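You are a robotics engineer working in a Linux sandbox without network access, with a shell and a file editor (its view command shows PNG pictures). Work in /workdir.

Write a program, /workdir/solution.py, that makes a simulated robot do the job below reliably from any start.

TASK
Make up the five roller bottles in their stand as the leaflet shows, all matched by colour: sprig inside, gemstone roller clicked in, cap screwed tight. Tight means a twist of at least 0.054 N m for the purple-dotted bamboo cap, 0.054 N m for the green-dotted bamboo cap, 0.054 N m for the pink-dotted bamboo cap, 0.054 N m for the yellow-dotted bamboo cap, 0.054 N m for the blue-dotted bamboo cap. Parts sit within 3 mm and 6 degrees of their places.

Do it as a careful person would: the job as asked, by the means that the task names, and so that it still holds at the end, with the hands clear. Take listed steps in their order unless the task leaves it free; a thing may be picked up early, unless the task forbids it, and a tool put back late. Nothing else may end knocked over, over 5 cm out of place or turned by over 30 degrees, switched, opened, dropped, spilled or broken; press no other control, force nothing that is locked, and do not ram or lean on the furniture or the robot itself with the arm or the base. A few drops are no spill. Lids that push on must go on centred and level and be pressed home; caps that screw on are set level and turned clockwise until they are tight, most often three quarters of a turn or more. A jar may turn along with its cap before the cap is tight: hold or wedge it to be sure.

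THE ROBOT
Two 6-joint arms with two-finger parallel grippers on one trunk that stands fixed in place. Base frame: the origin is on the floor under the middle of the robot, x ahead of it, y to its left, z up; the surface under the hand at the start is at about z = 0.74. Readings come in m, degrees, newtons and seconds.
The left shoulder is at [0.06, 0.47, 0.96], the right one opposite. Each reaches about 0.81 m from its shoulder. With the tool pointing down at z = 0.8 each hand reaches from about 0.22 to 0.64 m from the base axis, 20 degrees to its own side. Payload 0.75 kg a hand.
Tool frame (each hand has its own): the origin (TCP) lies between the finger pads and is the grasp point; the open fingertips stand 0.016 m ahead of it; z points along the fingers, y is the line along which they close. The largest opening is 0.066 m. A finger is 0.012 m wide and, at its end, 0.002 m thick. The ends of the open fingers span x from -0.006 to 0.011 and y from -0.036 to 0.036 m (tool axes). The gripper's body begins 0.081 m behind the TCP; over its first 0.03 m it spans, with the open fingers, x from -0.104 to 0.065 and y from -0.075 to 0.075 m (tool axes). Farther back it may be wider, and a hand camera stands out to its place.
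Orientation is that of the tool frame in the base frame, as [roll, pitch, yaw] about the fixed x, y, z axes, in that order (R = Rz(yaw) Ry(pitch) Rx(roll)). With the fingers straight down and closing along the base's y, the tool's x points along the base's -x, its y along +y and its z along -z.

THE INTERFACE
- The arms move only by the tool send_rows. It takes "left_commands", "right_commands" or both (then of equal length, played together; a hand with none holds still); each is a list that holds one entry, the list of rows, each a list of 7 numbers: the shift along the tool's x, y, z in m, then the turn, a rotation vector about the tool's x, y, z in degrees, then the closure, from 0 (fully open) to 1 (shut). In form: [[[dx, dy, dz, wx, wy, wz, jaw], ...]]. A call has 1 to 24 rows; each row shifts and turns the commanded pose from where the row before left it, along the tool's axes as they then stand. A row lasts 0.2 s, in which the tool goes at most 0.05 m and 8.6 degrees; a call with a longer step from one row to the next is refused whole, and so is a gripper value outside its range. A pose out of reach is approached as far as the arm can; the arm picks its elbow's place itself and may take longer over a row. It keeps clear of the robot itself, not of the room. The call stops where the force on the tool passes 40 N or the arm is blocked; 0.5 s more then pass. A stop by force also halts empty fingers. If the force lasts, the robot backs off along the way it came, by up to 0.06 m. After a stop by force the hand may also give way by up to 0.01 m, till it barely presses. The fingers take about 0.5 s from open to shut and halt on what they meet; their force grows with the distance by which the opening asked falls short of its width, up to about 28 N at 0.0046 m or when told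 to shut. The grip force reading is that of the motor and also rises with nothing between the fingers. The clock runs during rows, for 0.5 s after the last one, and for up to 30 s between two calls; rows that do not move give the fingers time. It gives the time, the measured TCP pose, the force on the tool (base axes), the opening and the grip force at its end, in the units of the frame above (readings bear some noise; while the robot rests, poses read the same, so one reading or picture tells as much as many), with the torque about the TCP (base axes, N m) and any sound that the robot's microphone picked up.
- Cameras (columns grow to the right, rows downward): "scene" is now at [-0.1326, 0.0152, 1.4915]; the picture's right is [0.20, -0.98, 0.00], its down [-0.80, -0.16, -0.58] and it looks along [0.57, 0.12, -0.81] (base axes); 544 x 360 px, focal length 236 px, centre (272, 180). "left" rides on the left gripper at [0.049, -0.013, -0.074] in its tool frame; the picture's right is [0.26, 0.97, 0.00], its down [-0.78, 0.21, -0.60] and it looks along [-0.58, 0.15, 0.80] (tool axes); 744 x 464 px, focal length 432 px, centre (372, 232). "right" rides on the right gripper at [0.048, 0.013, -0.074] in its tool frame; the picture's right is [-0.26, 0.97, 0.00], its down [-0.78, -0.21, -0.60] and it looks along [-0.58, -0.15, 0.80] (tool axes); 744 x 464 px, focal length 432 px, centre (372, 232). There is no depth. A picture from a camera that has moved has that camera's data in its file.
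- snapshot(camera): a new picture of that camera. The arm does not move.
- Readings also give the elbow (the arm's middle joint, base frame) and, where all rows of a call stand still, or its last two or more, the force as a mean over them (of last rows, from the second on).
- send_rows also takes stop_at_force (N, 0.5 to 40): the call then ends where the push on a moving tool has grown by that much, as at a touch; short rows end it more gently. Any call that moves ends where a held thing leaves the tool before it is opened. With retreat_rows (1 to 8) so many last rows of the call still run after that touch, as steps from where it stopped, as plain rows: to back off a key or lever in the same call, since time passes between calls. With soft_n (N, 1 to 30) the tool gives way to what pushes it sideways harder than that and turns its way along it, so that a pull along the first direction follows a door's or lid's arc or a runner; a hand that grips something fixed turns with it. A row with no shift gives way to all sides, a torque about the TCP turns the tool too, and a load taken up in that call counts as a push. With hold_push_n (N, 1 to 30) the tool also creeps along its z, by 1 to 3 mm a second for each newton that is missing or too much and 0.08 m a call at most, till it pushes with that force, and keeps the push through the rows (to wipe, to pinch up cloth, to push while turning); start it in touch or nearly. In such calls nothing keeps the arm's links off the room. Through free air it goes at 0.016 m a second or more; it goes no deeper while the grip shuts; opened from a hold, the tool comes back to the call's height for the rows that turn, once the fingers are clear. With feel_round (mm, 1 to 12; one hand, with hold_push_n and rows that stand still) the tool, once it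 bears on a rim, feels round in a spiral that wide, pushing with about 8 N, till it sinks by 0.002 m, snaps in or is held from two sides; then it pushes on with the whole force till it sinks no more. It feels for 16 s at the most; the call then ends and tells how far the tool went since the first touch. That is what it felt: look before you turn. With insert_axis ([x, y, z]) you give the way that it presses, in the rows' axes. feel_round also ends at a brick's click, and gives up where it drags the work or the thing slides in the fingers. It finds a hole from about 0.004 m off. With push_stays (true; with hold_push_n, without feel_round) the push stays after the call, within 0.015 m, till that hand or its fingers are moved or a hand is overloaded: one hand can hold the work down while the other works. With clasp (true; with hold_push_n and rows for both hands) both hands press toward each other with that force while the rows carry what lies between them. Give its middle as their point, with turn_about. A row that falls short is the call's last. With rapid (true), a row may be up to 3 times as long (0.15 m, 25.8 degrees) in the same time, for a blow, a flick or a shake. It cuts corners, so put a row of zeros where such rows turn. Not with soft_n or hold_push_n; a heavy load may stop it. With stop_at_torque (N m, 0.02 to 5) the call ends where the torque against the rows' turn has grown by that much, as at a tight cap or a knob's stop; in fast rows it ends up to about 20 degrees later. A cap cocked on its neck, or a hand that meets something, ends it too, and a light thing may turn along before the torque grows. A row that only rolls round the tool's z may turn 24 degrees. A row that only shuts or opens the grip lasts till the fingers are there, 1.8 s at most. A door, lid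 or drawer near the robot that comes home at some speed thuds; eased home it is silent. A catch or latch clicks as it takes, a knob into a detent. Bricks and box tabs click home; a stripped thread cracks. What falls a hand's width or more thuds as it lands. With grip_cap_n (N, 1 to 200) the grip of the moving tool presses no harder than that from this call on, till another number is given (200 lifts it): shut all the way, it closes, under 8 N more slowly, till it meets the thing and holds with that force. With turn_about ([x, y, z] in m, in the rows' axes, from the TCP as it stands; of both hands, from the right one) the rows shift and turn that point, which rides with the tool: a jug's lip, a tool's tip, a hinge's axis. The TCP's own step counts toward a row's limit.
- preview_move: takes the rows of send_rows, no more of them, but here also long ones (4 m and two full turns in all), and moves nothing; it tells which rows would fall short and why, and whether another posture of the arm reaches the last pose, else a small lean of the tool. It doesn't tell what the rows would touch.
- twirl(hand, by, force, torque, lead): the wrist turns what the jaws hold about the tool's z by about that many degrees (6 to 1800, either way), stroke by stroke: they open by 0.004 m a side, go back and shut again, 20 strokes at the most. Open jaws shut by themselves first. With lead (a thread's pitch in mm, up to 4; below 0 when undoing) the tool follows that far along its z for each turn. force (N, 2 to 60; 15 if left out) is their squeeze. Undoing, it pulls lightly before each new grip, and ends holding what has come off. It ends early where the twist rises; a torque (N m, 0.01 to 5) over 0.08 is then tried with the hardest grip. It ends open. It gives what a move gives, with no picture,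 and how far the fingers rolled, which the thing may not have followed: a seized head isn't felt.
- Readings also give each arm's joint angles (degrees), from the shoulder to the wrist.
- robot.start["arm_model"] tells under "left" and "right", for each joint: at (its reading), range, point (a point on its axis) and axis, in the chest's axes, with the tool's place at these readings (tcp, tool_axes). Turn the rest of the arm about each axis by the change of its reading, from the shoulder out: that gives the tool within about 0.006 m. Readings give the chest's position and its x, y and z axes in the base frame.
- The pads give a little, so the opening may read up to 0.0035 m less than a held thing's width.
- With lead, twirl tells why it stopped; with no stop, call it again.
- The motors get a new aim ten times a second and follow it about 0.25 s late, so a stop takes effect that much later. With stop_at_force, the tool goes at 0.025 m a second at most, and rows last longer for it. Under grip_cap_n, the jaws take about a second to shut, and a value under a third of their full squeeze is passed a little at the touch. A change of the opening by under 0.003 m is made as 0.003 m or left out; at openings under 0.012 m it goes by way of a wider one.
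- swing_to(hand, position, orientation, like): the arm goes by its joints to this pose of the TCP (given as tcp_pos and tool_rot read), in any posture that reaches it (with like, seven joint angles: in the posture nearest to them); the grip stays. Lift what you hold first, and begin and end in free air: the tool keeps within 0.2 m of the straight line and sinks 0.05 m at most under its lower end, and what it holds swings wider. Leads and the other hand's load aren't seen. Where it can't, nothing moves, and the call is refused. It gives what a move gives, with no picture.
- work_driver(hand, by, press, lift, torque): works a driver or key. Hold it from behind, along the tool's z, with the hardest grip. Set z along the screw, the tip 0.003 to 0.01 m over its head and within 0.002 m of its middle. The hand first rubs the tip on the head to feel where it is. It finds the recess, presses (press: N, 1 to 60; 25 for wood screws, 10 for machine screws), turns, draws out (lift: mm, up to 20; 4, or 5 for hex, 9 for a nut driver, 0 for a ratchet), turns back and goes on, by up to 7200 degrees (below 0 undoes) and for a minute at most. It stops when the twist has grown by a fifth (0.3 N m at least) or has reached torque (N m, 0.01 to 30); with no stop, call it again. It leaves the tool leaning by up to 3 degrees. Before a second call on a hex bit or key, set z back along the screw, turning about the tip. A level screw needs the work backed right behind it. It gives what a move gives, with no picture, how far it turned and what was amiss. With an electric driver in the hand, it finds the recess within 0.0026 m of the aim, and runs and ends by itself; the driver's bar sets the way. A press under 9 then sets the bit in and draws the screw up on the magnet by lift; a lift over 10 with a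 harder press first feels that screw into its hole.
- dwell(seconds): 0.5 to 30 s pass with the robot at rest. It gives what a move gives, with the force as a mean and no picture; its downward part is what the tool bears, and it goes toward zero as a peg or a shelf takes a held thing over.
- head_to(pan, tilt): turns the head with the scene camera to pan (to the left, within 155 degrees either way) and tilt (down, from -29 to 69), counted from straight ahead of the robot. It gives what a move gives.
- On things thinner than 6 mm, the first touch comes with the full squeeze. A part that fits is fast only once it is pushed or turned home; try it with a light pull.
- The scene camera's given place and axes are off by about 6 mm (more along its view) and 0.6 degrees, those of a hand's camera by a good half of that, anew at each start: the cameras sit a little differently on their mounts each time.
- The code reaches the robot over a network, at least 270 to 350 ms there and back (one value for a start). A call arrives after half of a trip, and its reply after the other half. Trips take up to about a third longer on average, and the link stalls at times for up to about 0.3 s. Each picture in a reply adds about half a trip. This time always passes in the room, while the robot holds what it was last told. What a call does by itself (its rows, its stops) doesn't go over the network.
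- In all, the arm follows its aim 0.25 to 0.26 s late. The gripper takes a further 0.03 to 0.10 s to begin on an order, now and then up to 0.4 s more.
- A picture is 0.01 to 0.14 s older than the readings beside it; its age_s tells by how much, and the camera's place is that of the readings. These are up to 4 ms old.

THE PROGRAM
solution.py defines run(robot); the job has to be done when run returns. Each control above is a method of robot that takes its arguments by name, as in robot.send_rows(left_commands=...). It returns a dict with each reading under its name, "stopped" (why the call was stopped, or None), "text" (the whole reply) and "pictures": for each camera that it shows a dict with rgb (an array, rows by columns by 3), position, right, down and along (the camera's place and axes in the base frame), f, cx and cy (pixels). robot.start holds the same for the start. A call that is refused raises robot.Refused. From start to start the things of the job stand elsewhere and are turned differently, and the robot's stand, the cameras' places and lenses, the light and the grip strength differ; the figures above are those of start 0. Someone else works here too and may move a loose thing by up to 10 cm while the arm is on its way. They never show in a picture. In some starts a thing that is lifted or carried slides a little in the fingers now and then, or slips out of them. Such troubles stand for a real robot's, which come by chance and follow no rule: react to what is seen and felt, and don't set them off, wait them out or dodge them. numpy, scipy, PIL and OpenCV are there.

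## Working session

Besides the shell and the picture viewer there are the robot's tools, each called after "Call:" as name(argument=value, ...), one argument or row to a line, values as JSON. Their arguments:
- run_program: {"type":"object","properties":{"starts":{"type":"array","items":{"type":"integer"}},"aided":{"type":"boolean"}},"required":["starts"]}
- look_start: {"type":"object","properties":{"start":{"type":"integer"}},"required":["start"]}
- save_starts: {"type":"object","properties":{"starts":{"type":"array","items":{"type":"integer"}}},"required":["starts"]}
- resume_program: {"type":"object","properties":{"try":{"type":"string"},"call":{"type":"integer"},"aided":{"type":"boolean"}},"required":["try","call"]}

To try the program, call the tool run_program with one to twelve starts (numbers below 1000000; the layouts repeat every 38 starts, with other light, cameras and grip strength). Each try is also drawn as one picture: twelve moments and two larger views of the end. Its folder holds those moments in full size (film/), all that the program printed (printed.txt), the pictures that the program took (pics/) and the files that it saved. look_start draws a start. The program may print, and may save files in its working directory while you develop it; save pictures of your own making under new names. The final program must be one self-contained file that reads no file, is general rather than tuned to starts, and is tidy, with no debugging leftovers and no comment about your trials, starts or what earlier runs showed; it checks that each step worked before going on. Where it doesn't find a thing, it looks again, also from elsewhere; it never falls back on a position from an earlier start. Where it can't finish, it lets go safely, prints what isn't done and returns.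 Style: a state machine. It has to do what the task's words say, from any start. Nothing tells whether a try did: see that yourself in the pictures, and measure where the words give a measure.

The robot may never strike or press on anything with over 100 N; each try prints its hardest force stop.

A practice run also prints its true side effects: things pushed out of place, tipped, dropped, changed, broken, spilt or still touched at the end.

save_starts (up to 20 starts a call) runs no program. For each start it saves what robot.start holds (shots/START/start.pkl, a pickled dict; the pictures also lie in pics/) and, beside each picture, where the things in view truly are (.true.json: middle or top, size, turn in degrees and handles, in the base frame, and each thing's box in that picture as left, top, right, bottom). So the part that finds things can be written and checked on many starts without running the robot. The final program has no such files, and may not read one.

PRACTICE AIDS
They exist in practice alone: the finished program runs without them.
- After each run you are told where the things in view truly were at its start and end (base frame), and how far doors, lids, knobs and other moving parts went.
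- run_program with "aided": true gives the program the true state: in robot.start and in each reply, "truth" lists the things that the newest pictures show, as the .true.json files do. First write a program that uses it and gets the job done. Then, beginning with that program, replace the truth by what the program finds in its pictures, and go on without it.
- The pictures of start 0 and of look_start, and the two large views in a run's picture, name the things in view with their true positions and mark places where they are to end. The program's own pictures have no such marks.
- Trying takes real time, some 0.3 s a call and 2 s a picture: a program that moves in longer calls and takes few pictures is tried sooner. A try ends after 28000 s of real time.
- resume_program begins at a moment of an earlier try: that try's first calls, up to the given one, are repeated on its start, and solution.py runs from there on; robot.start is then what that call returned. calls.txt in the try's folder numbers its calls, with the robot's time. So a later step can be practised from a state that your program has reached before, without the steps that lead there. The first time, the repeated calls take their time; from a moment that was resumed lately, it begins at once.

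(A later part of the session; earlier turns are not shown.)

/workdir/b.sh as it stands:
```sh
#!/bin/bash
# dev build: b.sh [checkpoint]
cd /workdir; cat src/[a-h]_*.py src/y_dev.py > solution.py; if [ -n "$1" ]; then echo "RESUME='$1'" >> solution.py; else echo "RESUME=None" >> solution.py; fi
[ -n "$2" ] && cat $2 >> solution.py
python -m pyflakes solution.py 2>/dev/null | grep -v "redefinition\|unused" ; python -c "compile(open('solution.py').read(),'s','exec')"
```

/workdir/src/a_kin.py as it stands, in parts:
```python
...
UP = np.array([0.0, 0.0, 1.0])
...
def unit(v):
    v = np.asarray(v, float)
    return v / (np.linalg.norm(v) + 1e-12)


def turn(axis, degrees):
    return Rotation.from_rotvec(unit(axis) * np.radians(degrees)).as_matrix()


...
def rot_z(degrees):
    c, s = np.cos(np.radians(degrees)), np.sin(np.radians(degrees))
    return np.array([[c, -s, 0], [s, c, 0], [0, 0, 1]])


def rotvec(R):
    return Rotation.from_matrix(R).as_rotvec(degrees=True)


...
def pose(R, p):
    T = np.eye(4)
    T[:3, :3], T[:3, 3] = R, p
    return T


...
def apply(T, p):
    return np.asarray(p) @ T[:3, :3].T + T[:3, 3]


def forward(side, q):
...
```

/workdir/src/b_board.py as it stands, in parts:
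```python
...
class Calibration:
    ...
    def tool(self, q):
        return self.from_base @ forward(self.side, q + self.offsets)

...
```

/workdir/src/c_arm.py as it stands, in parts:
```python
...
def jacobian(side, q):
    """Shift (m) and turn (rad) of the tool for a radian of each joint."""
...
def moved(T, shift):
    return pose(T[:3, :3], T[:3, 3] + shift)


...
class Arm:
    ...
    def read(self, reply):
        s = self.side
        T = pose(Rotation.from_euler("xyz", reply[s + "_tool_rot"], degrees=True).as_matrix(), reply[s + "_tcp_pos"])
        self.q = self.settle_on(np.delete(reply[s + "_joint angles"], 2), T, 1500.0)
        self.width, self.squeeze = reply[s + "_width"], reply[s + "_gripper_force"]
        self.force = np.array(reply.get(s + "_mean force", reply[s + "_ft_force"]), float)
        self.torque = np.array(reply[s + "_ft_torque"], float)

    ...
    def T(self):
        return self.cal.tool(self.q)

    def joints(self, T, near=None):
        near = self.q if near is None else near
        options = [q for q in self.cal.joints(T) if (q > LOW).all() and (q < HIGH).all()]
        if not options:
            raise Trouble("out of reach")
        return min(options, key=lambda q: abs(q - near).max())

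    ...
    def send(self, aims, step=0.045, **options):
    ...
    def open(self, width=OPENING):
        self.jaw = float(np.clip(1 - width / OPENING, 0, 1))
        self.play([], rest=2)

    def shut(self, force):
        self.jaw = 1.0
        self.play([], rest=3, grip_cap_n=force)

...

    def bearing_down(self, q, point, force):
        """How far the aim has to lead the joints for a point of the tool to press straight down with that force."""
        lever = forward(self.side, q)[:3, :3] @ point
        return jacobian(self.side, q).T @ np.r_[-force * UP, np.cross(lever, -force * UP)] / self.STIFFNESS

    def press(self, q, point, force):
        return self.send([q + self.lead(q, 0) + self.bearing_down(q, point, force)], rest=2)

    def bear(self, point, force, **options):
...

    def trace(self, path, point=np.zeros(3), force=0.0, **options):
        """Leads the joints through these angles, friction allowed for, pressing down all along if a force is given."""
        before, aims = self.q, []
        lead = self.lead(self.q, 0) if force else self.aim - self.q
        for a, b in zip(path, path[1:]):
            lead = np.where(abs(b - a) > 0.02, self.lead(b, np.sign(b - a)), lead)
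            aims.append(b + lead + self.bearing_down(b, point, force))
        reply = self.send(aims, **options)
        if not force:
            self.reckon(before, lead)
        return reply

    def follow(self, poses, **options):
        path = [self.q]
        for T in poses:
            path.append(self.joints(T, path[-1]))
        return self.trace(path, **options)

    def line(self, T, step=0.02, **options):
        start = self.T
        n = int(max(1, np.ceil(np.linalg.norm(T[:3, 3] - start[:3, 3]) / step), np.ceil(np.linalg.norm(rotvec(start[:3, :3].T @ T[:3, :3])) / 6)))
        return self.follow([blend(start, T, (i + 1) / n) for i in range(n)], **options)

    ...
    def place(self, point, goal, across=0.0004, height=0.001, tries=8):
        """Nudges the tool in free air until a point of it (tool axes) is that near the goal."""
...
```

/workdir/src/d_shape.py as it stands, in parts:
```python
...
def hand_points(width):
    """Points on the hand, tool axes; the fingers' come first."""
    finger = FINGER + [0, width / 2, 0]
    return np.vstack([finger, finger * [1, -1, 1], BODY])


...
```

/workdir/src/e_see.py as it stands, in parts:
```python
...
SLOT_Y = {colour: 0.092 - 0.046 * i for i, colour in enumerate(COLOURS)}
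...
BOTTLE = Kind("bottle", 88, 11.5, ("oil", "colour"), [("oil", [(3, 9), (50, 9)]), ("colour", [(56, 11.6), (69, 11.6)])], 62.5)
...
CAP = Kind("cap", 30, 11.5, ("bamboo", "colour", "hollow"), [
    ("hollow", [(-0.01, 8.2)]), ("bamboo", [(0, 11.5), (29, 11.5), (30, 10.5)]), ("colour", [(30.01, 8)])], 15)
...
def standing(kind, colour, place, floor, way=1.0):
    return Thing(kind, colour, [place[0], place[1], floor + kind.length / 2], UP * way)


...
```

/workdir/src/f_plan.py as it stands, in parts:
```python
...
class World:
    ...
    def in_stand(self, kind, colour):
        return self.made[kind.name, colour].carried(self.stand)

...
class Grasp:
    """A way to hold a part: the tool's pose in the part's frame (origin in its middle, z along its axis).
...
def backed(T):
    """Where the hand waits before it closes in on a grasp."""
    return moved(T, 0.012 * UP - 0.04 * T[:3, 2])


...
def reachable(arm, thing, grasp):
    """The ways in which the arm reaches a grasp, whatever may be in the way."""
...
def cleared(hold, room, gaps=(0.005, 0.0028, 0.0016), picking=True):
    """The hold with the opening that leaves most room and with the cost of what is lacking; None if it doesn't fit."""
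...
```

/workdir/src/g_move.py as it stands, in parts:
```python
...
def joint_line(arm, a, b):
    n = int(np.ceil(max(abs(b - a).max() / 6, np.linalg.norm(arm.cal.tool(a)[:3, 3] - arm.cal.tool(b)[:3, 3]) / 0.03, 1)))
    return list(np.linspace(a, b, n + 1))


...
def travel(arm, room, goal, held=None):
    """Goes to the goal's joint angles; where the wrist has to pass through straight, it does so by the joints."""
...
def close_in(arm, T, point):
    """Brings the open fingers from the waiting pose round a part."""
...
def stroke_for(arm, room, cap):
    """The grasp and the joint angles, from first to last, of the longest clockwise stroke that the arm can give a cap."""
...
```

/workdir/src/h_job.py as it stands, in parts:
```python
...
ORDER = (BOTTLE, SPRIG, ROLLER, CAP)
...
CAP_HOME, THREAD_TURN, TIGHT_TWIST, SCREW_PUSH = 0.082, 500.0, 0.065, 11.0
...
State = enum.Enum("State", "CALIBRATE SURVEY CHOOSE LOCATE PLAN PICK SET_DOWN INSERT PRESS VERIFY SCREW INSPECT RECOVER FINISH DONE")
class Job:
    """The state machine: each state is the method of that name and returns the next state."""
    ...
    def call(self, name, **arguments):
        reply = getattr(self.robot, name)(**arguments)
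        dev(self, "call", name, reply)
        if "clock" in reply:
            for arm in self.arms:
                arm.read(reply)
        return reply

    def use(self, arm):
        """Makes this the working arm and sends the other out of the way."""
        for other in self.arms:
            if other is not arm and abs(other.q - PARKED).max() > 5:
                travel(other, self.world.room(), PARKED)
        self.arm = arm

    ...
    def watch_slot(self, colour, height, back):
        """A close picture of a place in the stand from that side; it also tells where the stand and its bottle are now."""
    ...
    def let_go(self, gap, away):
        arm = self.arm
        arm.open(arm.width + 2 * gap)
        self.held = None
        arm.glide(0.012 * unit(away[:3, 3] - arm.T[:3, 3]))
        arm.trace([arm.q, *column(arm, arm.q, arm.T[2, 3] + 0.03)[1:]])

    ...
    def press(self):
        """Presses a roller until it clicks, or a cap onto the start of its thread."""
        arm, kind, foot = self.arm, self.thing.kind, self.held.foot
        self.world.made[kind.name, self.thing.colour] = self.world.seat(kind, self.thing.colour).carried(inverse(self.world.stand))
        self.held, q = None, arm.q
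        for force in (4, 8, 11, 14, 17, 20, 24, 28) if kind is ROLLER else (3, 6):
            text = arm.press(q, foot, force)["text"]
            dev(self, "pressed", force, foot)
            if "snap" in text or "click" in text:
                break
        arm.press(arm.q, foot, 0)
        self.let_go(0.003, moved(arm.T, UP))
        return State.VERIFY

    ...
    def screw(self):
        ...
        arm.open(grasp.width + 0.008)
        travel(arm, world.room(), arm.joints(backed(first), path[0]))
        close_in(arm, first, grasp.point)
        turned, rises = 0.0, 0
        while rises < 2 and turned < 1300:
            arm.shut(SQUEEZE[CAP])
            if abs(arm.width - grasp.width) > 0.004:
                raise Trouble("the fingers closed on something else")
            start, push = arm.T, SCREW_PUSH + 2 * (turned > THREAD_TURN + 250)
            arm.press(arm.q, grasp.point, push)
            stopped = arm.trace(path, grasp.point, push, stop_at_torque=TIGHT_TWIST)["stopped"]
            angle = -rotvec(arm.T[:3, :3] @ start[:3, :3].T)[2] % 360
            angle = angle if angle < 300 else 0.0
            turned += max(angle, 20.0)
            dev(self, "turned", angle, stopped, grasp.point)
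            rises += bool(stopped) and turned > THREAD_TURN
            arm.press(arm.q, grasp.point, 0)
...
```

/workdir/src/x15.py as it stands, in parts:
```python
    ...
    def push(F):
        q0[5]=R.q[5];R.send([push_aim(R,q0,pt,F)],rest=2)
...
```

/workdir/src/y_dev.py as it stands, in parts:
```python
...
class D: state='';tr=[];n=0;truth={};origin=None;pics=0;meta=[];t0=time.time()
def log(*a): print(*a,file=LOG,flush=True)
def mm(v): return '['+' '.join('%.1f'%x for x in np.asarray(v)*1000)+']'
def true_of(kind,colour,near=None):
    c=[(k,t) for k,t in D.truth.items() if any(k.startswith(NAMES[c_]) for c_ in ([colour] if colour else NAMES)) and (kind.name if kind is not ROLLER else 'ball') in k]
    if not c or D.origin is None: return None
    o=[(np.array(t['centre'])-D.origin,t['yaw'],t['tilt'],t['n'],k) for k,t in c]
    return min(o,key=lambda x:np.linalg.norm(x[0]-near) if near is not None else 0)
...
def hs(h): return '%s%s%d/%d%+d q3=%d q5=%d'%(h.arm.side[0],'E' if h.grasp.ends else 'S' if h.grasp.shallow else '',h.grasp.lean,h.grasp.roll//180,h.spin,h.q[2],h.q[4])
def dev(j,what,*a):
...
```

```bash
cd /workdir; ls runs/031_start0/ck_* | tr '\n' ' ' | sed 's/runs.031_start0.//g'; grep -n " SCREW" runs/031_start0/log.txt | cut -c1-60
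python - <<'EOF'
import re
s=open('/workdir/src/c_arm.py').read()
s=s.replace('''    def bearing_down(self, q, point, force):
        """How far the aim has to lead the joints for a point of the tool to press straight down with that force."""
        lever = forward(self.side, q)[:3, :3] @ point
        return jacobian(self.side, q).T @ np.r_[-force * UP, np.cross(lever, -force * UP)] / self.STIFFNESS

    def press(self, q, point, force):
        return self.send([q + self.lead(q, 0) + self.bearing_down(q, point, force)], rest=2)
''','''    def pushing(self, q, point, push):
        """How far the aim has to lead the joints for a point of the tool to push with that force."""
        lever = forward(self.side, q)[:3, :3] @ point
        return jacobian(self.side, q).T @ np.r_[push, np.cross(lever, push)] / self.STIFFNESS

    def press(self, q, point, push):
        return self.send([q + self.lead(q, 0) + self.pushing(q, point, push)], rest=2)

    def relax(self):
        self.send([self.q + self.lead(self.q, 0)], rest=2)
''')
s=s.replace('''    def trace(self, path, point=np.zeros(3), force=0.0, **options):
        """Leads the joints through these angles, friction allowed for, pressing down all along if a force is given."""
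        before, aims = self.q, []
        lead = self.lead(self.q, 0) if force else self.aim - self.q
''','''    def trace(self, path, point=np.zeros(3), push=np.zeros(3), **options):
        """Leads the joints through these angles, friction allowed for, pushing all along if a force is given."""
        before, aims = self.q, []
        lead = self.lead(self.q, 0) if push.any() else self.aim - self.q
''').replace("self.bearing_down(b, point, force))","self.pushing(b, point, push))").replace("        if not force:\n            self.reckon","        if not push.any():\n            self.reckon")
open('/workdir/src/c_arm.py','w').write(s)
s=open('/workdir/src/h_job.py').read()
s=re.sub(r"arm\.press\(arm\.q, [a-z_.]+, 0\)","arm.relax()",s)
s=s.replace("arm.press(q, foot, force)","arm.press(q, foot, -force * UP)").replace("SCREW_PUSH + 2 * (turned > THREAD_TURN + 250)","-SCREW_PUSH * UP")
open('/workdir/src/h_job.py','w').write(s)
EOF
cat > src/x25.py <<'EOF'
LAT=dict(pink=3.5,green=5.0,yellow=2.0,blue=3.5,purple=3.5)
def _screw(self):
    colour, world = self.thing.colour, self.world
    room = world.room(without=[(kind.name, colour) for kind in ORDER])
    cap = standing(CAP, colour, world.in_stand(BOTTLE, colour).centre, CAP_HOME + 0.002)
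    (_, grasp, path), arm = max(((stroke_for(arm, room, cap), arm) for arm in self.arms), key=lambda pair: pair[0][0])
    dev(self, "stroke", arm, grasp, path)
    self.use(arm)
    first = arm.cal.tool(path[0])
    arm.open(grasp.width + 0.008)
    travel(arm, world.room(), arm.joints(backed(first), path[0]))
    close_in(arm, first, grasp.point)
    turned=0;inward=world.stand[:3,1]*(-1 if SLOT_Y[colour]>0 else 1);lims=[0.04,0.065,0.065,0.065,0.09,0.09,0.12]
    for i in range(14):
        arm.shut(200)
        start=arm.T;lat=LAT[colour]*(turned>400);push=-10*UP+lat*inward
        arm.press(arm.q, grasp.point, push);m0=arm.torque[2]
        lim=lims[0] if lat else 0.065
        stopped = arm.trace(path, grasp.point, push, stop_at_torque=lim)["stopped"]
        angle = -rotvec(arm.T[:3, :3] @ start[:3, :3].T)[2] % 360;angle = angle if angle < 300 else 0.0
        turned += angle
        log('RES',colour,'lat',lat,'lim',lim,'m0 %.2f'%m0,'tz %.2f'%(arm.torque@arm.T[:3,2]),'stand',mm(np.array(D.truth['roller bottle stand']['centre'])-D.origin))
        dev(self, "turned", angle, stopped, grasp.point)
        arm.relax();arm.open(grasp.width + 0.008)
        if lat and (stopped or turned>700): lims=lims[1:]
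        if not lims: break
        arm.trace([arm.q] + path[:int(angle / 8) + 1][::-1])
        arm.place(grasp.point, apply(first, grasp.point), 0.0008, 0.0015, 4)
    self.let_go(0.0, moved(arm.T, UP))
    picture, bottle = self.watch_slot(colour, 0.08, (-1, 0, 0.6))
    self.tight.add(colour)
    return State.CHOOSE if len(self.tight)<3 else State.DONE
Job.screw=_screw
EOF
./b.sh 031_start0/ck_1049.pkl src/x25.py
```

```text
ck_1001.pkl ck_1049.pkl ck_110.pkl ck_1182.pkl ck_1301.pkl ck_1354.pkl ck_1431.pkl ck_152.pkl ck_1529.pkl ck_1616.pkl ck_1679.pkl ck_1753.pkl ck_1800.pkl ck_1907.pkl ck_193.pkl ck_2002.pkl ck_239.pkl ck_282.pkl ck_320.pkl ck_359.pkl ck_396.pkl ck_443.pkl ck_486.pkl ck_569.pkl ck_64.pkl ck_658.pkl ck_743.pkl ck_793.pkl ck_996.pkl 439:1049 SCREW pink cap t=1642
459:1182 SCREW pink cap t=2086
506:1354 SCREW green cap t=2611
559:1529 SCREW yellow cap t=2993
595:1679 SCREW purple cap t=3322
630:1800 SCREW blue cap t=3596
646:1907 SCREW blue cap t=3971
```

Call:
resume_program(
  try="031_start0",
  call=1049,
  aided=true,
)

```text
start 0: the program ran to its end; ended at 2739 s after 504 calls; force stops 0; side effects: none; picture: runs/037_start0/film.png
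truly, at the start (base frame, m): lavender roller bottle middle [0.364, 0.353, 0.784], turned 82.0 degrees; rosemary roller bottle middle [0.614, 0.228, 0.784], turned 82.0 degrees; heather roller bottle middle [0.529, 0.145, 0.793], turned 61.0 degrees; goldenrod roller bottle middle [0.408, 0.192, 0.793], turned 128.0 degrees; goldenrod sprig middle [0.35, 0.265, 0.78], turned -90.0 degrees; cornflower roller bottle middle [0.561, 0.19, 0.793], turned 174.0 degrees; amethyst roller ball middle [0.594, -0.289, 0.747], turned -38.0 degrees; purple-dotted bamboo cap middle [0.482, -0.181, 0.761], turned -63.0 degrees; green-dotted bamboo cap middle [0.492, -0.277, 0.761], turned 45.0 degrees; pink-dotted bamboo cap middle [0.408, -0.273, 0.761], turned -25.0 degrees; yellow-dotted bamboo cap middle [0.547, -0.211, 0.761], turned 98.0 degrees; blue-dotted bamboo cap middle [0.39, -0.175, 0.761], turned -153.0 degrees; roller bottle stand middle [0.465, -0.015, 0.763], turned -90.0 degrees; blue work board middle [0.425, -0.015, 0.753], turned -90.0 degrees; candle cup middle [0.53, 0.445, 0.766], turned -90.0 degrees; candle cup middle [0.61, 0.445, 0.766], turned -90.0 degrees
truly, at the end (base frame, m): lavender roller bottle middle [0.469, 0.078, 0.799], turned -65.0 degrees; lavender sprig middle [0.469, 0.078, 0.789], turned 152.0 degrees; rosemary roller bottle middle [0.468, 0.031, 0.799], turned -66.0 degrees; rosemary sprig middle [0.469, 0.031, 0.79], turned 51.0 degrees; heather roller bottle middle [0.466, -0.014, 0.799], turned 90.0 degrees; heather sprig middle [0.467, -0.013, 0.79], turned -172.0 degrees; goldenrod roller bottle middle [0.465, -0.06, 0.799], turned 16.0 degrees; goldenrod sprig middle [0.465, -0.06, 0.789], turned 159.0 degrees; cornflower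 roller bottle middle [0.466, -0.107, 0.799], turned -163.0 degrees; cornflower sprig middle [0.464, -0.106, 0.789], turned -89.0 degrees; amethyst roller ball middle [0.469, 0.078, 0.846], turned 42.0 degrees; purple-dotted bamboo cap middle [0.482, -0.181, 0.761], turned -63.0 degrees; green-dotted bamboo cap middle [0.468, 0.031, 0.846], turned -96.0 degrees; pink-dotted bamboo cap middle [0.466, -0.014, 0.846], turned 63.0 degrees; citrine roller ball middle [0.465, -0.06, 0.846], turned -154.0 degrees; yellow-dotted bamboo cap middle [0.465, -0.06, 0.846], turned 34.0 degrees
```

```bash
cd /workdir; grep -h "RES \|turned\|TROUBLE\|END\|stroke\|TEXT" runs/037_*/log.txt | sed 's/  */ /g' | awk '/^RES/{printf "%s ",$0;next}{print}' | cut -c1-200
```

```text
 stroke right (38, 0, 17, array([ 34.9, 54. , 49.1, 42.6, 72.3, -86.2]), array([ 57.8, 54. , 49.1, -35.9, 72.3, 87.5]))
RES pink lat 0.0 lim 0.065 m0 -0.05 tz -0.01 stand [40.0 0.0 14.0] 1062 turned 129 False [46.0 -0.1 101.6] [-1.6 -4.1 12.7] Mz 0.03 cap [46.0 0.0 101.0] 75 bottle 46 tilt 0 rel 331
RES pink lat 0.0 lim 0.065 m0 0.01 tz -0.03 stand [40.0 0.0 14.0] 1071 turned 128 False [45.2 -0.2 100.1] [-2. -3.2 12.1] Mz 0.06 cap [45.0 0.0 100.0] -57 bottle 42 tilt 0 rel 99
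RES pink lat 0.0 lim 0.065 m0 0.03 tz -0.05 stand [40.0 0.0 14.0] 1080 turned 128 False [46.4 -0.1 102.0] [-0.6 -3.4 13.8] Mz 0.07 cap [46.0 0.0 99.0] 176 bottle 37 tilt 1 rel 221
RES pink lat 0.0 lim 0.065 m0 0.00 tz -0.04 stand [40.0 0.0 14.0] 1090 turned 129 False [45.1 -0.8 99.3] [-1.7 -2.6 11.7] Mz 0.07 cap [44.0 -1.0 98.0] 54 bottle 34 tilt 0 rel 340
RES pink lat 3.5 lim 0.04 m0 -0.01 tz 0.00 stand [40.0 0.0 14.0] 1100 turned 61 True [43.5 -0.0 101.0] [ 0.1 -0.4 1. ] Mz -0.02 cap [43.0 -1.0 98.0] -6 bottle 8 tilt 1 rel 14
RES pink lat 3.5 lim 0.065 m0 0.01 tz -0.18 stand [39.0 0.0 14.0] 1112 turned 128 False [45.1 1.7 102.1] [-0.8 -6.7 12.8] Mz 0.09 cap [43.0 2.0 97.0] -121 bottle -94 tilt 1 rel 27
RES pink lat 3.5 lim 0.065 m0 -0.05 tz -0.03 stand [39.0 0.0 14.0] 1121 turned 81 True [43.9 3.0 101.6] [0.4 0.4 1.4] Mz -0.03 cap [45.0 3.0 98.0] 165 bottle -168 tilt 2 rel 27
RES pink lat 3.5 lim 0.065 m0 -0.01 tz -0.17 stand [39.0 0.0 14.0] 1131 turned 127 False [42.3 2.7 100.4] [-1.5 -4.5 11.8] Mz 0.15 cap [43.0 2.0 97.0] 33 bottle 61 tilt 1 rel 28
RES pink lat 3.5 lim 0.09 m0 0.00 tz -0.19 stand [39.0 0.0 14.0] 1140 turned 127 False [43.2 2.5 102.5] [-1.7 -6. 12. ] Mz 0.11 cap [44.0 2.0 97.0] -91 bottle -63 tilt 1 rel 28
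RES pink lat 3.5 lim 0.09 m0 -0.07 tz -0.10 stand [39.0 0.0 14.0] 1150 turned 81 True [42.5 3.7 101.2] [-0.4 0.2 4.5] Mz 0.01 cap [44.0 5.0 98.0] -167 bottle -139 tilt 2 rel 28
RES pink lat 3.5 lim 0.12 m0 -0.07 tz -0.19 stand [39.0 0.0 14.0] 1162 turned 127 False [41.1 3.5 101.4] [-1.6 -5.6 12.9] Mz 0.15 cap [43.0 3.0 97.0] 63 bottle 91 tilt 0 rel 28
 stroke left (26, 0, 16, array([ 54.1, 48.1, 56.3, -24.3, 65.2, 72.5]), array([ 38.6, 51.2, 50.4, 27.3, 71.3, -78.6]))
RES green lat 0.0 lim 0.065 m0 0.02 tz 0.02 stand [39.0 2.0 14.0] 1236 turned 121 False [45.0 49.9 100.8] [-2.7 1.3 10.4] Mz 0.01 cap [45.0 49.0 101.0] 86 bottle 55 tilt 1 rel 329
RES green lat 0.0 lim 0.065 m0 -0.04 tz -0.03 stand [39.0 2.0 14.0] 1244 turned 120 False [45.4 48.7 102.3] [-3.1 1.6 12.6] Mz 0.04 cap [45.0 48.0 100.0] -35 bottle 52 tilt 0 rel 87
RES green lat 0.0 lim 0.065 m0 0.02 tz 0.03 stand [39.0 2.0 14.0] 1252 turned 120 False [45.6 49.6 100.9] [-2.7 0.9 12. ] Mz 0.02 cap [45.0 48.0 99.0] -155 bottle 50 tilt 0 rel 205
RES green lat 0.0 lim 0.065 m0 0.01 tz -0.02 stand [39.0 2.0 14.0] 1260 turned 121 False [45.8 49.0 101.7] [-3.5 2. 13.3] Mz 0.05 cap [45.0 48.0 98.0] 84 bottle 47 tilt 0 rel 323
RES green lat 5.0 lim 0.04 m0 -0.04 tz -0.04 stand [39.0 2.0 14.0] 1267 turned 72 True [44.1 47.9 100.6] [ 1. -1.1 3.6] Mz -0.01 cap [44.0 46.0 98.0] 13 bottle 30 tilt 1 rel 17
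RES green lat 5.0 lim 0.065 m0 0.05 tz 0.01 stand [39.0 1.0 14.0] 1277 turned 120 False [43.1 45.0 100.4] [-1.5 4.1 8.6] Mz 0.06 cap [43.0 44.0 98.0] -96 bottle -66 tilt 3 rel 30
RES green lat 5.0 lim 0.065 m0 0.04 tz -0.09 stand [39.0 1.0 14.0] 1286 turned 120 False [42.7 44.1 101.6] [-1.6 4.3 11.1] Mz 0.12 cap [43.0 44.0 98.0] 145 bottle 174 tilt 2 rel 29
RES green lat 5.0 lim 0.065 m0 -0.01 tz -0.02 stand [39.0 1.0 14.0] 1295 turned 120 False [42.9 44.4 100.6] [-1.1 3.6 9.1] Mz 0.11 cap [42.0 43.0 98.0] 24 bottle 54 tilt 2 rel 30
RES green lat 5.0 lim 0.065 m0 0.06 tz -0.06 stand [39.0 1.0 14.0] 1307 turned 120 False [42.3 44.1 102.7] [-1.5 3.4 10.6] Mz 0.11 cap [42.0 44.0 97.0] -95 bottle -66 tilt 1 rel 29
RES green lat 5.0 lim 0.09 m0 0.02 tz -0.01 stand [39.0 1.0 14.0] 1318 turned 121 False [42.1 43.4 103.0] [-0.1 3.5 10.4] Mz 0.10 cap [42.0 44.0 97.0] 144 bottle 174 tilt 1 rel 30
RES green lat 5.0 lim 0.09 m0 0.04 tz -0.07 stand [39.0 1.0 14.0] 1326 turned 120 False [41.4 43.4 101.3] [-0.6 3.9 9.5] Mz 0.12 cap [41.0 44.0 97.0] 24 bottle 54 tilt 1 rel 30
RES green lat 5.0 lim 0.12 m0 -0.01 tz -0.03 stand [39.0 1.0 14.0] 1334 turned 120 False [41.4 42.7 101.6] [-0.5 1.9 10. ] Mz 0.09 cap [42.0 43.0 97.0] -96 bottle -66 tilt 1 rel 30
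 stroke right (14, 0, 17, array([ 39. , 50.4, 49.1, 17.3, 79. , -78.5]), array([47.5, 47. , 55.5, -9.5, 72.3, 64.2]))
RES yellow lat 0.0 lim 0.065 m0 -0.01 tz 0.01 stand [37.0 -1.0 14.0] 1445 turned 129 False [42.1 -47.5 101.1] [-1.3 -2.6 9.5] Mz 0.02 cap [42.0 -47.0 101.0] 63 bottle -13 tilt 0 rel 284
RES yellow lat 0.0 lim 0.065 m0 -0.05 tz -0.01 stand [37.0 -1.0 14.0] 1458 turned 128 False [41.9 -47.3 100.8] [-1.3 -2.1 10.3] Mz 0.05 cap [41.0 -47.0 100.0] -59 bottle -16 tilt 1 rel 43
RES yellow lat 0.0 lim 0.065 m0 -0.03 tz 0.03 stand [37.0 -1.0 14.0] 1468 turned 128 False [41.3 -47.1 99.1] [-2.7 -2.2 9.3] Mz 0.01 cap [41.0 -47.0 99.0] -179 bottle -19 tilt 0 rel 160
RES yellow lat 0.0 lim 0.065 m0 0.02 tz -0.02 stand [37.0 -1.0 14.0] 1477 turned 128 False [41.4 -47.1 99.4] [-2.4 -3.2 10.8] Mz 0.03 cap [41.0 -47.0 98.0] 61 bottle -21 tilt 0 rel 278
RES yellow lat 2.0 lim 0.04 m0 0.05 tz -0.01 stand [37.0 -1.0 14.0] 1488 turned 90 True [41.6 -46.6 99.5] [-0.5 0. 4.9] Mz 0.01 cap [41.0 -47.0 98.0] -20 bottle -48 tilt 1 rel 332
RES yellow lat 2.0 lim 0.065 m0 -0.02 tz -0.08 stand [37.0 -1.0 14.0] 1497 turned 127 False [41.6 -45.9 101.1] [-1.7 -4.8 10.3] Mz 0.09 cap [40.0 -46.0 97.0] -146 bottle -172 tilt 1 rel 334
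RES yellow lat 2.0 lim 0.065 m0 0.01 tz -0.00 stand [37.0 -1.0 14.0] 1505 turned 91 True [41.4 -44.8 102.4] [-0.1 0.1 3.9] Mz -0.02 cap [41.0 -45.0 98.0] 130 bottle 106 tilt 1 rel 336
RES yellow lat 2.0 lim 0.065 m0 0.00 tz -0.02 stand [37.0 -1.0 14.0] 1513 turned 95 True [40.9 -44.6 101.5] [-0.6 -1.4 4.4] Mz 0.01 cap [42.0 -44.0 98.0] 37 bottle 14 tilt 1 rel 337
RES yellow lat 2.0 lim 0.09 m0 0.01 tz -0.09 stand [37.0 -1.0 14.0] 1525 turned 128 False [40.7 -44.7 101.7] [-2.1 -4.9 13.2] Mz 0.09 cap [42.0 -45.0 97.0] -86 bottle -104 tilt 1 rel 342
RES yellow lat 2.0 lim 0.09 m0 0.01 tz -0.06 stand [37.0 -1.0 14.0] 1534 turned 128 False [39.8 -44.2 99.7] [-2.7 -5.4 10. ] Mz 0.06 cap [41.0 -44.0 97.0] 153 bottle 135 tilt 1 rel 342
RES yellow lat 2.0 lim 0.12 m0 -0.04 tz -0.04 stand [37.0 -1.0 14.0] 1543 turned 128 False [39.9 -43.8 100.8] [-2.9 -4.4 10.6] Mz 0.06 cap [41.0 -44.0 97.0] 34 bottle 16 tilt 1 rel 342
END 1552 t=2742
```

```bash
cd /workdir; cat > src/x26.py <<'EOF'
def _screw(self):
    colour, world = self.thing.colour, self.world
    room = world.room(without=[(kind.name, colour) for kind in ORDER])
    cap = standing(CAP, colour, world.in_stand(BOTTLE, colour).centre, CAP_HOME + 0.002)
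    (_, grasp, path), arm = max(((stroke_for(arm, room, cap), arm) for arm in self.arms), key=lambda pair: pair[0][0])
    self.use(arm);L=self.arms[0]
    first = arm.cal.tool(path[0])
    arm.open(grasp.width + 0.008)
    travel(arm, world.room(), arm.joints(backed(first), path[0]))
    close_in(arm, first, grasp.point)
    def tr(tag):
        self.call('snapshot',camera=arm.side);c,b=(true_of(k,colour) for k in(CAP,BOTTLE))
        log('RES',tag,'cap z%.0f yaw %d bottle %d tilt %d rel %d'%(c[0][2]*1000,c[1],b[1],b[2],(b[1]-c[1])%360),'' if c[3]==b[3]==D.n else 'old');return (b[1]-c[1])%360
    def back():
        arm.relax();arm.open(grasp.width + 0.008);arm.trace(joint_line(arm,arm.q,path[0]) if abs(arm.q-path[0]).max()<45 else [arm.q]+path[::-1]);arm.place(grasp.point, apply(first, grasp.point), 0.0008, 0.0015, 4)
    for i in range(4):
        arm.shut(200);arm.press(arm.q, grasp.point, -10*UP);arm.trace(path if i<3 else path[:-1], grasp.point, -10*UP);back()
    tr('before')
    bottle=world.in_stand(BOTTLE,colour);other=np.vstack([apply(arm.cal.tool(q),hand_points(0.03)) for q in path[:7:2]]);best=None
    for lean in (60,70,80):
        for roll in (0,180):
            g=Grasp(BOTTLE,lean,roll,0.042)
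            for h in reachable(L,bottle,g):
                h=cleared(h,room,(0.004,))
                if h:
                    d=np.linalg.norm(apply(h.T,hand_points(0.03))[::2,None]-other[None,::2],axis=-1).min();c=h.cost-200*min(d,0.03)
                    if best is None or c<best[0]: best=(c,h,d)
    _,h,d=best;log('RES hold',hs(h),'gap %.0f'%(d*1000))
    L.open(h.opening);wait=moved(h.T,-0.07*h.T[:3,2]+0.01*UP)
    travel(L,world.room(),L.joints(moved(wait,-0.02*h.T[:3,2]),h.q));L.line(backed(h.T));close_in(L,h.T,h.grasp.point);L.shut(200);log('RES w',L.width);tr('held')
    for lim in (0.02,0.02,0.03,0.04,0.05,0.06,0.07,0.085,0.1,0.12,0.15):
        arm.shut(200);arm.relax();start=arm.T;c=apply(start,grasp.point)
        poses=[pose(np.eye(3),c)@pose(rot_z(-1.7*(i+1)),np.zeros(3))@pose(np.eye(3),-c)@start for i in range(24)]
        r=arm.follow(poses,stop_at_torque=lim);angle=-rotvec(arm.T[:3,:3]@start[:3,:3].T)[2]
        rel=tr('lim %.3f %s turned %.1f Mz %.2f L %.2f'%(lim,bool(r['stopped']),angle,arm.torque[2],L.torque[2]));back()
    tr('end')
    return State.DONE
Job.screw=_screw
Job.recover=lambda self: State.DONE
EOF
./b.sh 031_start0/ck_1049.pkl src/x26.py
```

```text
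(no output)
```

Call:
resume_program(
  try="031_start0",
  call=1049,
  aided=true,
)

```text
start 0: the program ran to its end; ended at 1964 s after 163 calls; force stops 0; side effects: rb bottle2 is still touched; rb cap2 is still touched; picture: runs/038_start0/film.png
truly, at the start (base frame, m): lavender roller bottle middle [0.364, 0.353, 0.784], turned 82.0 degrees; rosemary roller bottle middle [0.614, 0.228, 0.784], turned 82.0 degrees; heather roller bottle middle [0.529, 0.145, 0.793], turned 61.0 degrees; goldenrod roller bottle middle [0.408, 0.192, 0.793], turned 128.0 degrees; goldenrod sprig middle [0.35, 0.265, 0.78], turned -90.0 degrees; cornflower roller bottle middle [0.561, 0.19, 0.793], turned 174.0 degrees; amethyst roller ball middle [0.594, -0.289, 0.747], turned -38.0 degrees; purple-dotted bamboo cap middle [0.482, -0.181, 0.761], turned -63.0 degrees; green-dotted bamboo cap middle [0.492, -0.277, 0.761], turned 45.0 degrees; pink-dotted bamboo cap middle [0.408, -0.273, 0.761], turned -25.0 degrees; yellow-dotted bamboo cap middle [0.547, -0.211, 0.761], turned 98.0 degrees; blue-dotted bamboo cap middle [0.39, -0.175, 0.761], turned -153.0 degrees; roller bottle stand middle [0.465, -0.015, 0.763], turned -90.0 degrees; blue work board middle [0.425, -0.015, 0.753], turned -90.0 degrees; candle cup middle [0.53, 0.445, 0.766], turned -90.0 degrees; candle cup middle [0.61, 0.445, 0.766], turned -90.0 degrees
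truly, at the end (base frame, m): lavender roller bottle middle [0.469, 0.074, 0.799], turned -64.0 degrees; rosemary roller bottle middle [0.469, 0.028, 0.799], turned 56.0 degrees; heather roller bottle middle [0.469, -0.021, 0.8], turned 39.0 degrees; heather sprig middle [0.47, -0.022, 0.791], turned 17.0 degrees; goldenrod roller bottle middle [0.469, -0.065, 0.799], turned -6.0 degrees; cornflower roller bottle middle [0.469, -0.111, 0.799], turned -162.0 degrees; amethyst roller ball middle [0.469, 0.074, 0.846], turned 43.0 degrees; purple-dotted bamboo cap middle [0.482, -0.181, 0.761], turned -63.0 degrees; jade roller ball middle [0.469, 0.028, 0.846], turned -156.0 degrees; green-dotted bamboo cap middle [0.492, -0.277, 0.761], turned 45.0 degrees; pink-dotted bamboo cap middle [0.47, -0.023, 0.847], turned 12.0 degrees; citrine roller ball middle [0.469, -0.065, 0.846], turned -176.0 degrees; yellow-dotted bamboo cap middle [0.547, -0.211, 0.761], turned 98.0 degrees; blue-dotted bamboo cap middle [0.39, -0.175, 0.761], turned -153.0 degrees; roller bottle stand middle [0.464, -0.019, 0.763], turned -90.0 degrees; blue work board middle [0.425, -0.015, 0.753], turned -90.0 degrees
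```

```bash
cd /workdir; grep -h "RES \|turned\|TROUBLE\|END\|stroke\|TEXT\|Error" runs/038_*/log.txt | sed 's/  */ /g' | cut -c1-200
```

```text
RES before cap z98 yaw 63 bottle 37 tilt 0 rel 334 
RES hold l60/0-1 q3=67 q5=51 gap 3
RES w 0.022
RES held cap z98 yaw 64 bottle 38 tilt 1 rel 334 
RES lim 0.020 True turned 33.2 Mz -0.11 L 0.03 cap z98 yaw 31 bottle 38 tilt 1 rel 7 
RES lim 0.020 True turned 26.6 Mz -0.16 L 0.06 cap z98 yaw 11 bottle 38 tilt 2 rel 27 
RES lim 0.030 True turned 0.7 Mz -0.02 L 0.01 cap z99 yaw 11 bottle 39 tilt 1 rel 28 
RES lim 0.040 True turned 0.6 Mz -0.11 L 0.02 cap z98 yaw 11 bottle 39 tilt 2 rel 28 
RES lim 0.050 True turned 0.5 Mz -0.03 L 0.00 cap z98 yaw 11 bottle 39 tilt 1 rel 28 
RES lim 0.060 True turned 0.5 Mz -0.10 L 0.03 cap z98 yaw 12 bottle 39 tilt 2 rel 27 
RES lim 0.070 True turned 0.7 Mz -0.05 L -0.04 cap z98 yaw 12 bottle 39 tilt 2 rel 27 
RES lim 0.085 True turned 0.8 Mz -0.11 L 0.03 cap z98 yaw 12 bottle 39 tilt 2 rel 27 
RES lim 0.100 True turned 0.7 Mz -0.12 L 0.15 cap z98 yaw 12 bottle 40 tilt 2 rel 28 
RES lim 0.120 True turned 24.8 Mz -0.11 L -0.02 cap z98 yaw 12 bottle 39 tilt 2 rel 27 
RES lim 0.150 True turned 20.7 Mz -0.09 L -0.06 cap z99 yaw 12 bottle 39 tilt 3 rel 27 
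RES end cap z98 yaw 12 bottle 39 tilt 3 rel 27 
END 1212 t=454
```

```bash
cd /workdir; python - <<'EOF'
s=open('src/x26.py').read()
a=s.index("    bottle=world.in_stand");b=s.index("    tr('end')")
s=s[:a]+'''    mid=len(path)//2-4;first=arm.cal.tool(path[mid]);arm.trace([arm.q]+path[:mid+1]);arm.place(grasp.point, apply(first, grasp.point), 0.0008, 0.0015, 4)
    for al,push,lim in ((5,6,0.09),(5,6,0.09),(7,6,0.09),(7,6,0.09),(9,6,0.09),(7,6,0.13),(7,9,0.13),(9,9,0.13),(7,3,0.13),(9,6,0.2)):
        arm.shut(200);start=arm.T;c=np.r_[cap.centre[:2],0.017]
        y=turn(UP,-25)@start[:3,1]*[1,1,0];y=unit(y*np.sign(y[1]))
        about=lambda R:pose(np.eye(3),c)@pose(R,np.zeros(3))@pose(np.eye(3),-c)
        tilt=lambda a:about(turn(np.cross(UP,y),a))
        qs=[arm.q]+[arm.joints(tilt(a)@start) for a in np.linspace(0,al,4)[1:]]
        arm.trace(qs,grasp.point,-push*UP,rest=2);tr(' tilted %d F %s M %s'%(al,arm.force,arm.torque*10))
        s2=arm.T;qs=qs[-1:]+[arm.joints(tilt(al)@about(rot_z(-3*(i+1)))@start) for i in range(18)]
        r=arm.trace(qs,grasp.point,-push*UP,stop_at_torque=lim);angle=-rotvec(arm.T[:3,:3]@s2[:3,:3].T)[2]
        rel=tr('al %d push %d lim %.2f %s turned %.1f Mz %.2f stand %s'%(al,push,lim,bool(r['stopped']),angle,arm.torque[2],mm(np.array(D.truth['roller bottle stand']['centre'])-D.origin)))
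        arm.trace([arm.q,arm.joints(about(rot_z(-angle))@start)],grasp.point,-2*UP);arm.relax();arm.open(grasp.width + 0.008)
        arm.trace(joint_line(arm,arm.q,path[mid]));arm.place(grasp.point, apply(first, grasp.point), 0.0008, 0.0015, 4)
'''+s[b:]
open('src/x27.py','w').write(s)
EOF
./b.sh 031_start0/ck_1049.pkl src/x27.py
```

```text
(no output)
```

Call:
resume_program(
  try="031_start0",
  call=1049,
  aided=true,
)

```text
start 0: the program ran to its end; ended at 1982 s after 146 calls; force stops 0; side effects: none; picture: runs/039_start0/film.png
truly, at the start (base frame, m): lavender roller bottle middle [0.364, 0.353, 0.784], turned 82.0 degrees; rosemary roller bottle middle [0.614, 0.228, 0.784], turned 82.0 degrees; heather roller bottle middle [0.529, 0.145, 0.793], turned 61.0 degrees; goldenrod roller bottle middle [0.408, 0.192, 0.793], turned 128.0 degrees; goldenrod sprig middle [0.35, 0.265, 0.78], turned -90.0 degrees; cornflower roller bottle middle [0.561, 0.19, 0.793], turned 174.0 degrees; amethyst roller ball middle [0.594, -0.289, 0.747], turned -38.0 degrees; purple-dotted bamboo cap middle [0.482, -0.181, 0.761], turned -63.0 degrees; green-dotted bamboo cap middle [0.492, -0.277, 0.761], turned 45.0 degrees; pink-dotted bamboo cap middle [0.408, -0.273, 0.761], turned -25.0 degrees; yellow-dotted bamboo cap middle [0.547, -0.211, 0.761], turned 98.0 degrees; blue-dotted bamboo cap middle [0.39, -0.175, 0.761], turned -153.0 degrees; roller bottle stand middle [0.465, -0.015, 0.763], turned -90.0 degrees; blue work board middle [0.425, -0.015, 0.753], turned -90.0 degrees; candle cup middle [0.53, 0.445, 0.766], turned -90.0 degrees; candle cup middle [0.61, 0.445, 0.766], turned -90.0 degrees
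truly, at the end (base frame, m): lavender roller bottle middle [0.47, 0.078, 0.799], turned -64.0 degrees; lavender sprig middle [0.468, 0.079, 0.79], turned 152.0 degrees; rosemary roller bottle middle [0.47, 0.032, 0.799], turned 56.0 degrees; rosemary sprig middle [0.469, 0.033, 0.79], turned 175.0 degrees; heather roller bottle middle [0.469, -0.015, 0.799], turned 1.0 degrees; heather sprig middle [0.47, -0.016, 0.79], turned 98.0 degrees; goldenrod roller bottle middle [0.468, -0.06, 0.799], turned -16.0 degrees; cornflower roller bottle middle [0.469, -0.107, 0.799], turned -163.0 degrees; amethyst roller ball middle [0.47, 0.078, 0.846], turned 43.0 degrees; purple-dotted bamboo cap middle [0.482, -0.181, 0.761], turned -63.0 degrees; jade roller ball middle [0.47, 0.032, 0.846], turned -156.0 degrees; green-dotted bamboo cap middle [0.492, -0.277, 0.761], turned 45.0 degrees; pink-dotted bamboo cap middle [0.469, -0.015, 0.846], turned -25.0 degrees; citrine roller ball middle [0.468, -0.06, 0.846], turned 174.0 degrees; yellow-dotted bamboo cap middle [0.547, -0.211, 0.761], turned 98.0 degrees; blue-dotted bamboo cap middle [0.39, -0.175, 0.761], turned -153.0 degrees
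```

```bash
cd /workdir; grep -h "RES \|turned\|TROUBLE\|END\|stroke\|TEXT\|Error" runs/039_*/log.txt | sed 's/  */ /g' | cut -c1-200
```

```text
RES before cap z98 yaw 62 bottle 38 tilt 0 rel 336 
RES tilted 5 F [3. 2.6 4.7] M [-0.1 1.2 0.3] cap z98 yaw 62 bottle 37 tilt 5 rel 335 
RES al 5 push 6 lim 0.09 False turned 52.9 Mz 0.06 stand [40.0 0.0 14.0] cap z98 yaw 11 bottle 25 tilt 5 rel 14 
RES tilted 5 F [3.1 2.5 4. ] M [0. 1.1 0.8] cap z98 yaw 8 bottle 23 tilt 5 rel 15 
RES al 5 push 6 lim 0.09 False turned 52.8 Mz 0.08 stand [40.0 0.0 14.0] cap z98 yaw -46 bottle -29 tilt 5 rel 17 
RES tilted 7 F [3.1 2.6 4.2] M [-0.1 1.5 0.3] cap z98 yaw -51 bottle -33 tilt 6 rel 18 
RES al 7 push 6 lim 0.09 False turned 52.0 Mz 0.15 stand [40.0 0.0 14.0] cap z98 yaw -104 bottle -83 tilt 6 rel 21 
RES tilted 7 F [3.9 3. 3.5] M [0.3 1.1 0.2] cap z98 yaw -107 bottle -86 tilt 6 rel 21 
RES al 7 push 6 lim 0.09 False turned 52.2 Mz 0.09 stand [40.0 0.0 14.0] cap z98 yaw -159 bottle -137 tilt 6 rel 22 
RES tilted 9 F [3.6 2.6 4. ] M [0.2 1.5 0.8] cap z98 yaw -162 bottle -140 tilt 8 rel 22 
RES al 9 push 6 lim 0.09 False turned 51.4 Mz 0.20 stand [40.0 0.0 14.0] cap z98 yaw 163 bottle -170 tilt 8 rel 27 
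RES tilted 7 F [3.6 2.7 3.9] M [ 1.5 -0.6 -0.6] cap z98 yaw 161 bottle -171 tilt 7 rel 28 
RES al 7 push 6 lim 0.13 False turned 52.2 Mz 0.02 stand [39.0 0.0 14.0] cap z98 yaw 106 bottle 133 tilt 6 rel 27 
RES tilted 7 F [3.9 3.2 5.1] M [ 0.9 -0.1 0.3] cap z98 yaw 108 bottle 135 tilt 7 rel 27 
RES al 7 push 9 lim 0.13 False turned 53.3 Mz -0.05 stand [39.0 0.0 14.0] cap z98 yaw 58 bottle 85 tilt 6 rel 27 
RES tilted 9 F [3.6 2. 6.7] M [ 1. 0.3 -0.9] cap z98 yaw 57 bottle 84 tilt 7 rel 27 
RES al 9 push 9 lim 0.13 True turned 18.5 Mz 0.03 stand [39.0 0.0 14.0] cap z98 yaw 46 bottle 74 tilt 8 rel 28 
RES tilted 7 F [ 3.9 3.2 -0.1] M [0.4 0.9 0.3] cap z98 yaw 49 bottle 76 tilt 6 rel 27 
RES al 7 push 3 lim 0.13 False turned 52.8 Mz 0.03 stand [39.0 0.0 14.0] cap z98 yaw -4 bottle 23 tilt 5 rel 27 
RES tilted 9 F [3.8 2.9 5. ] M [-0.1 1.2 0. ] cap z98 yaw -8 bottle 19 tilt 8 rel 27 
RES al 9 push 6 lim 0.20 True turned 33.2 Mz -0.07 stand [39.0 0.0 14.0] cap z98 yaw -27 bottle 0 tilt 7 rel 27 
RES end cap z97 yaw -25 bottle 1 tilt 0 rel 26 
END 1195 t=477
```

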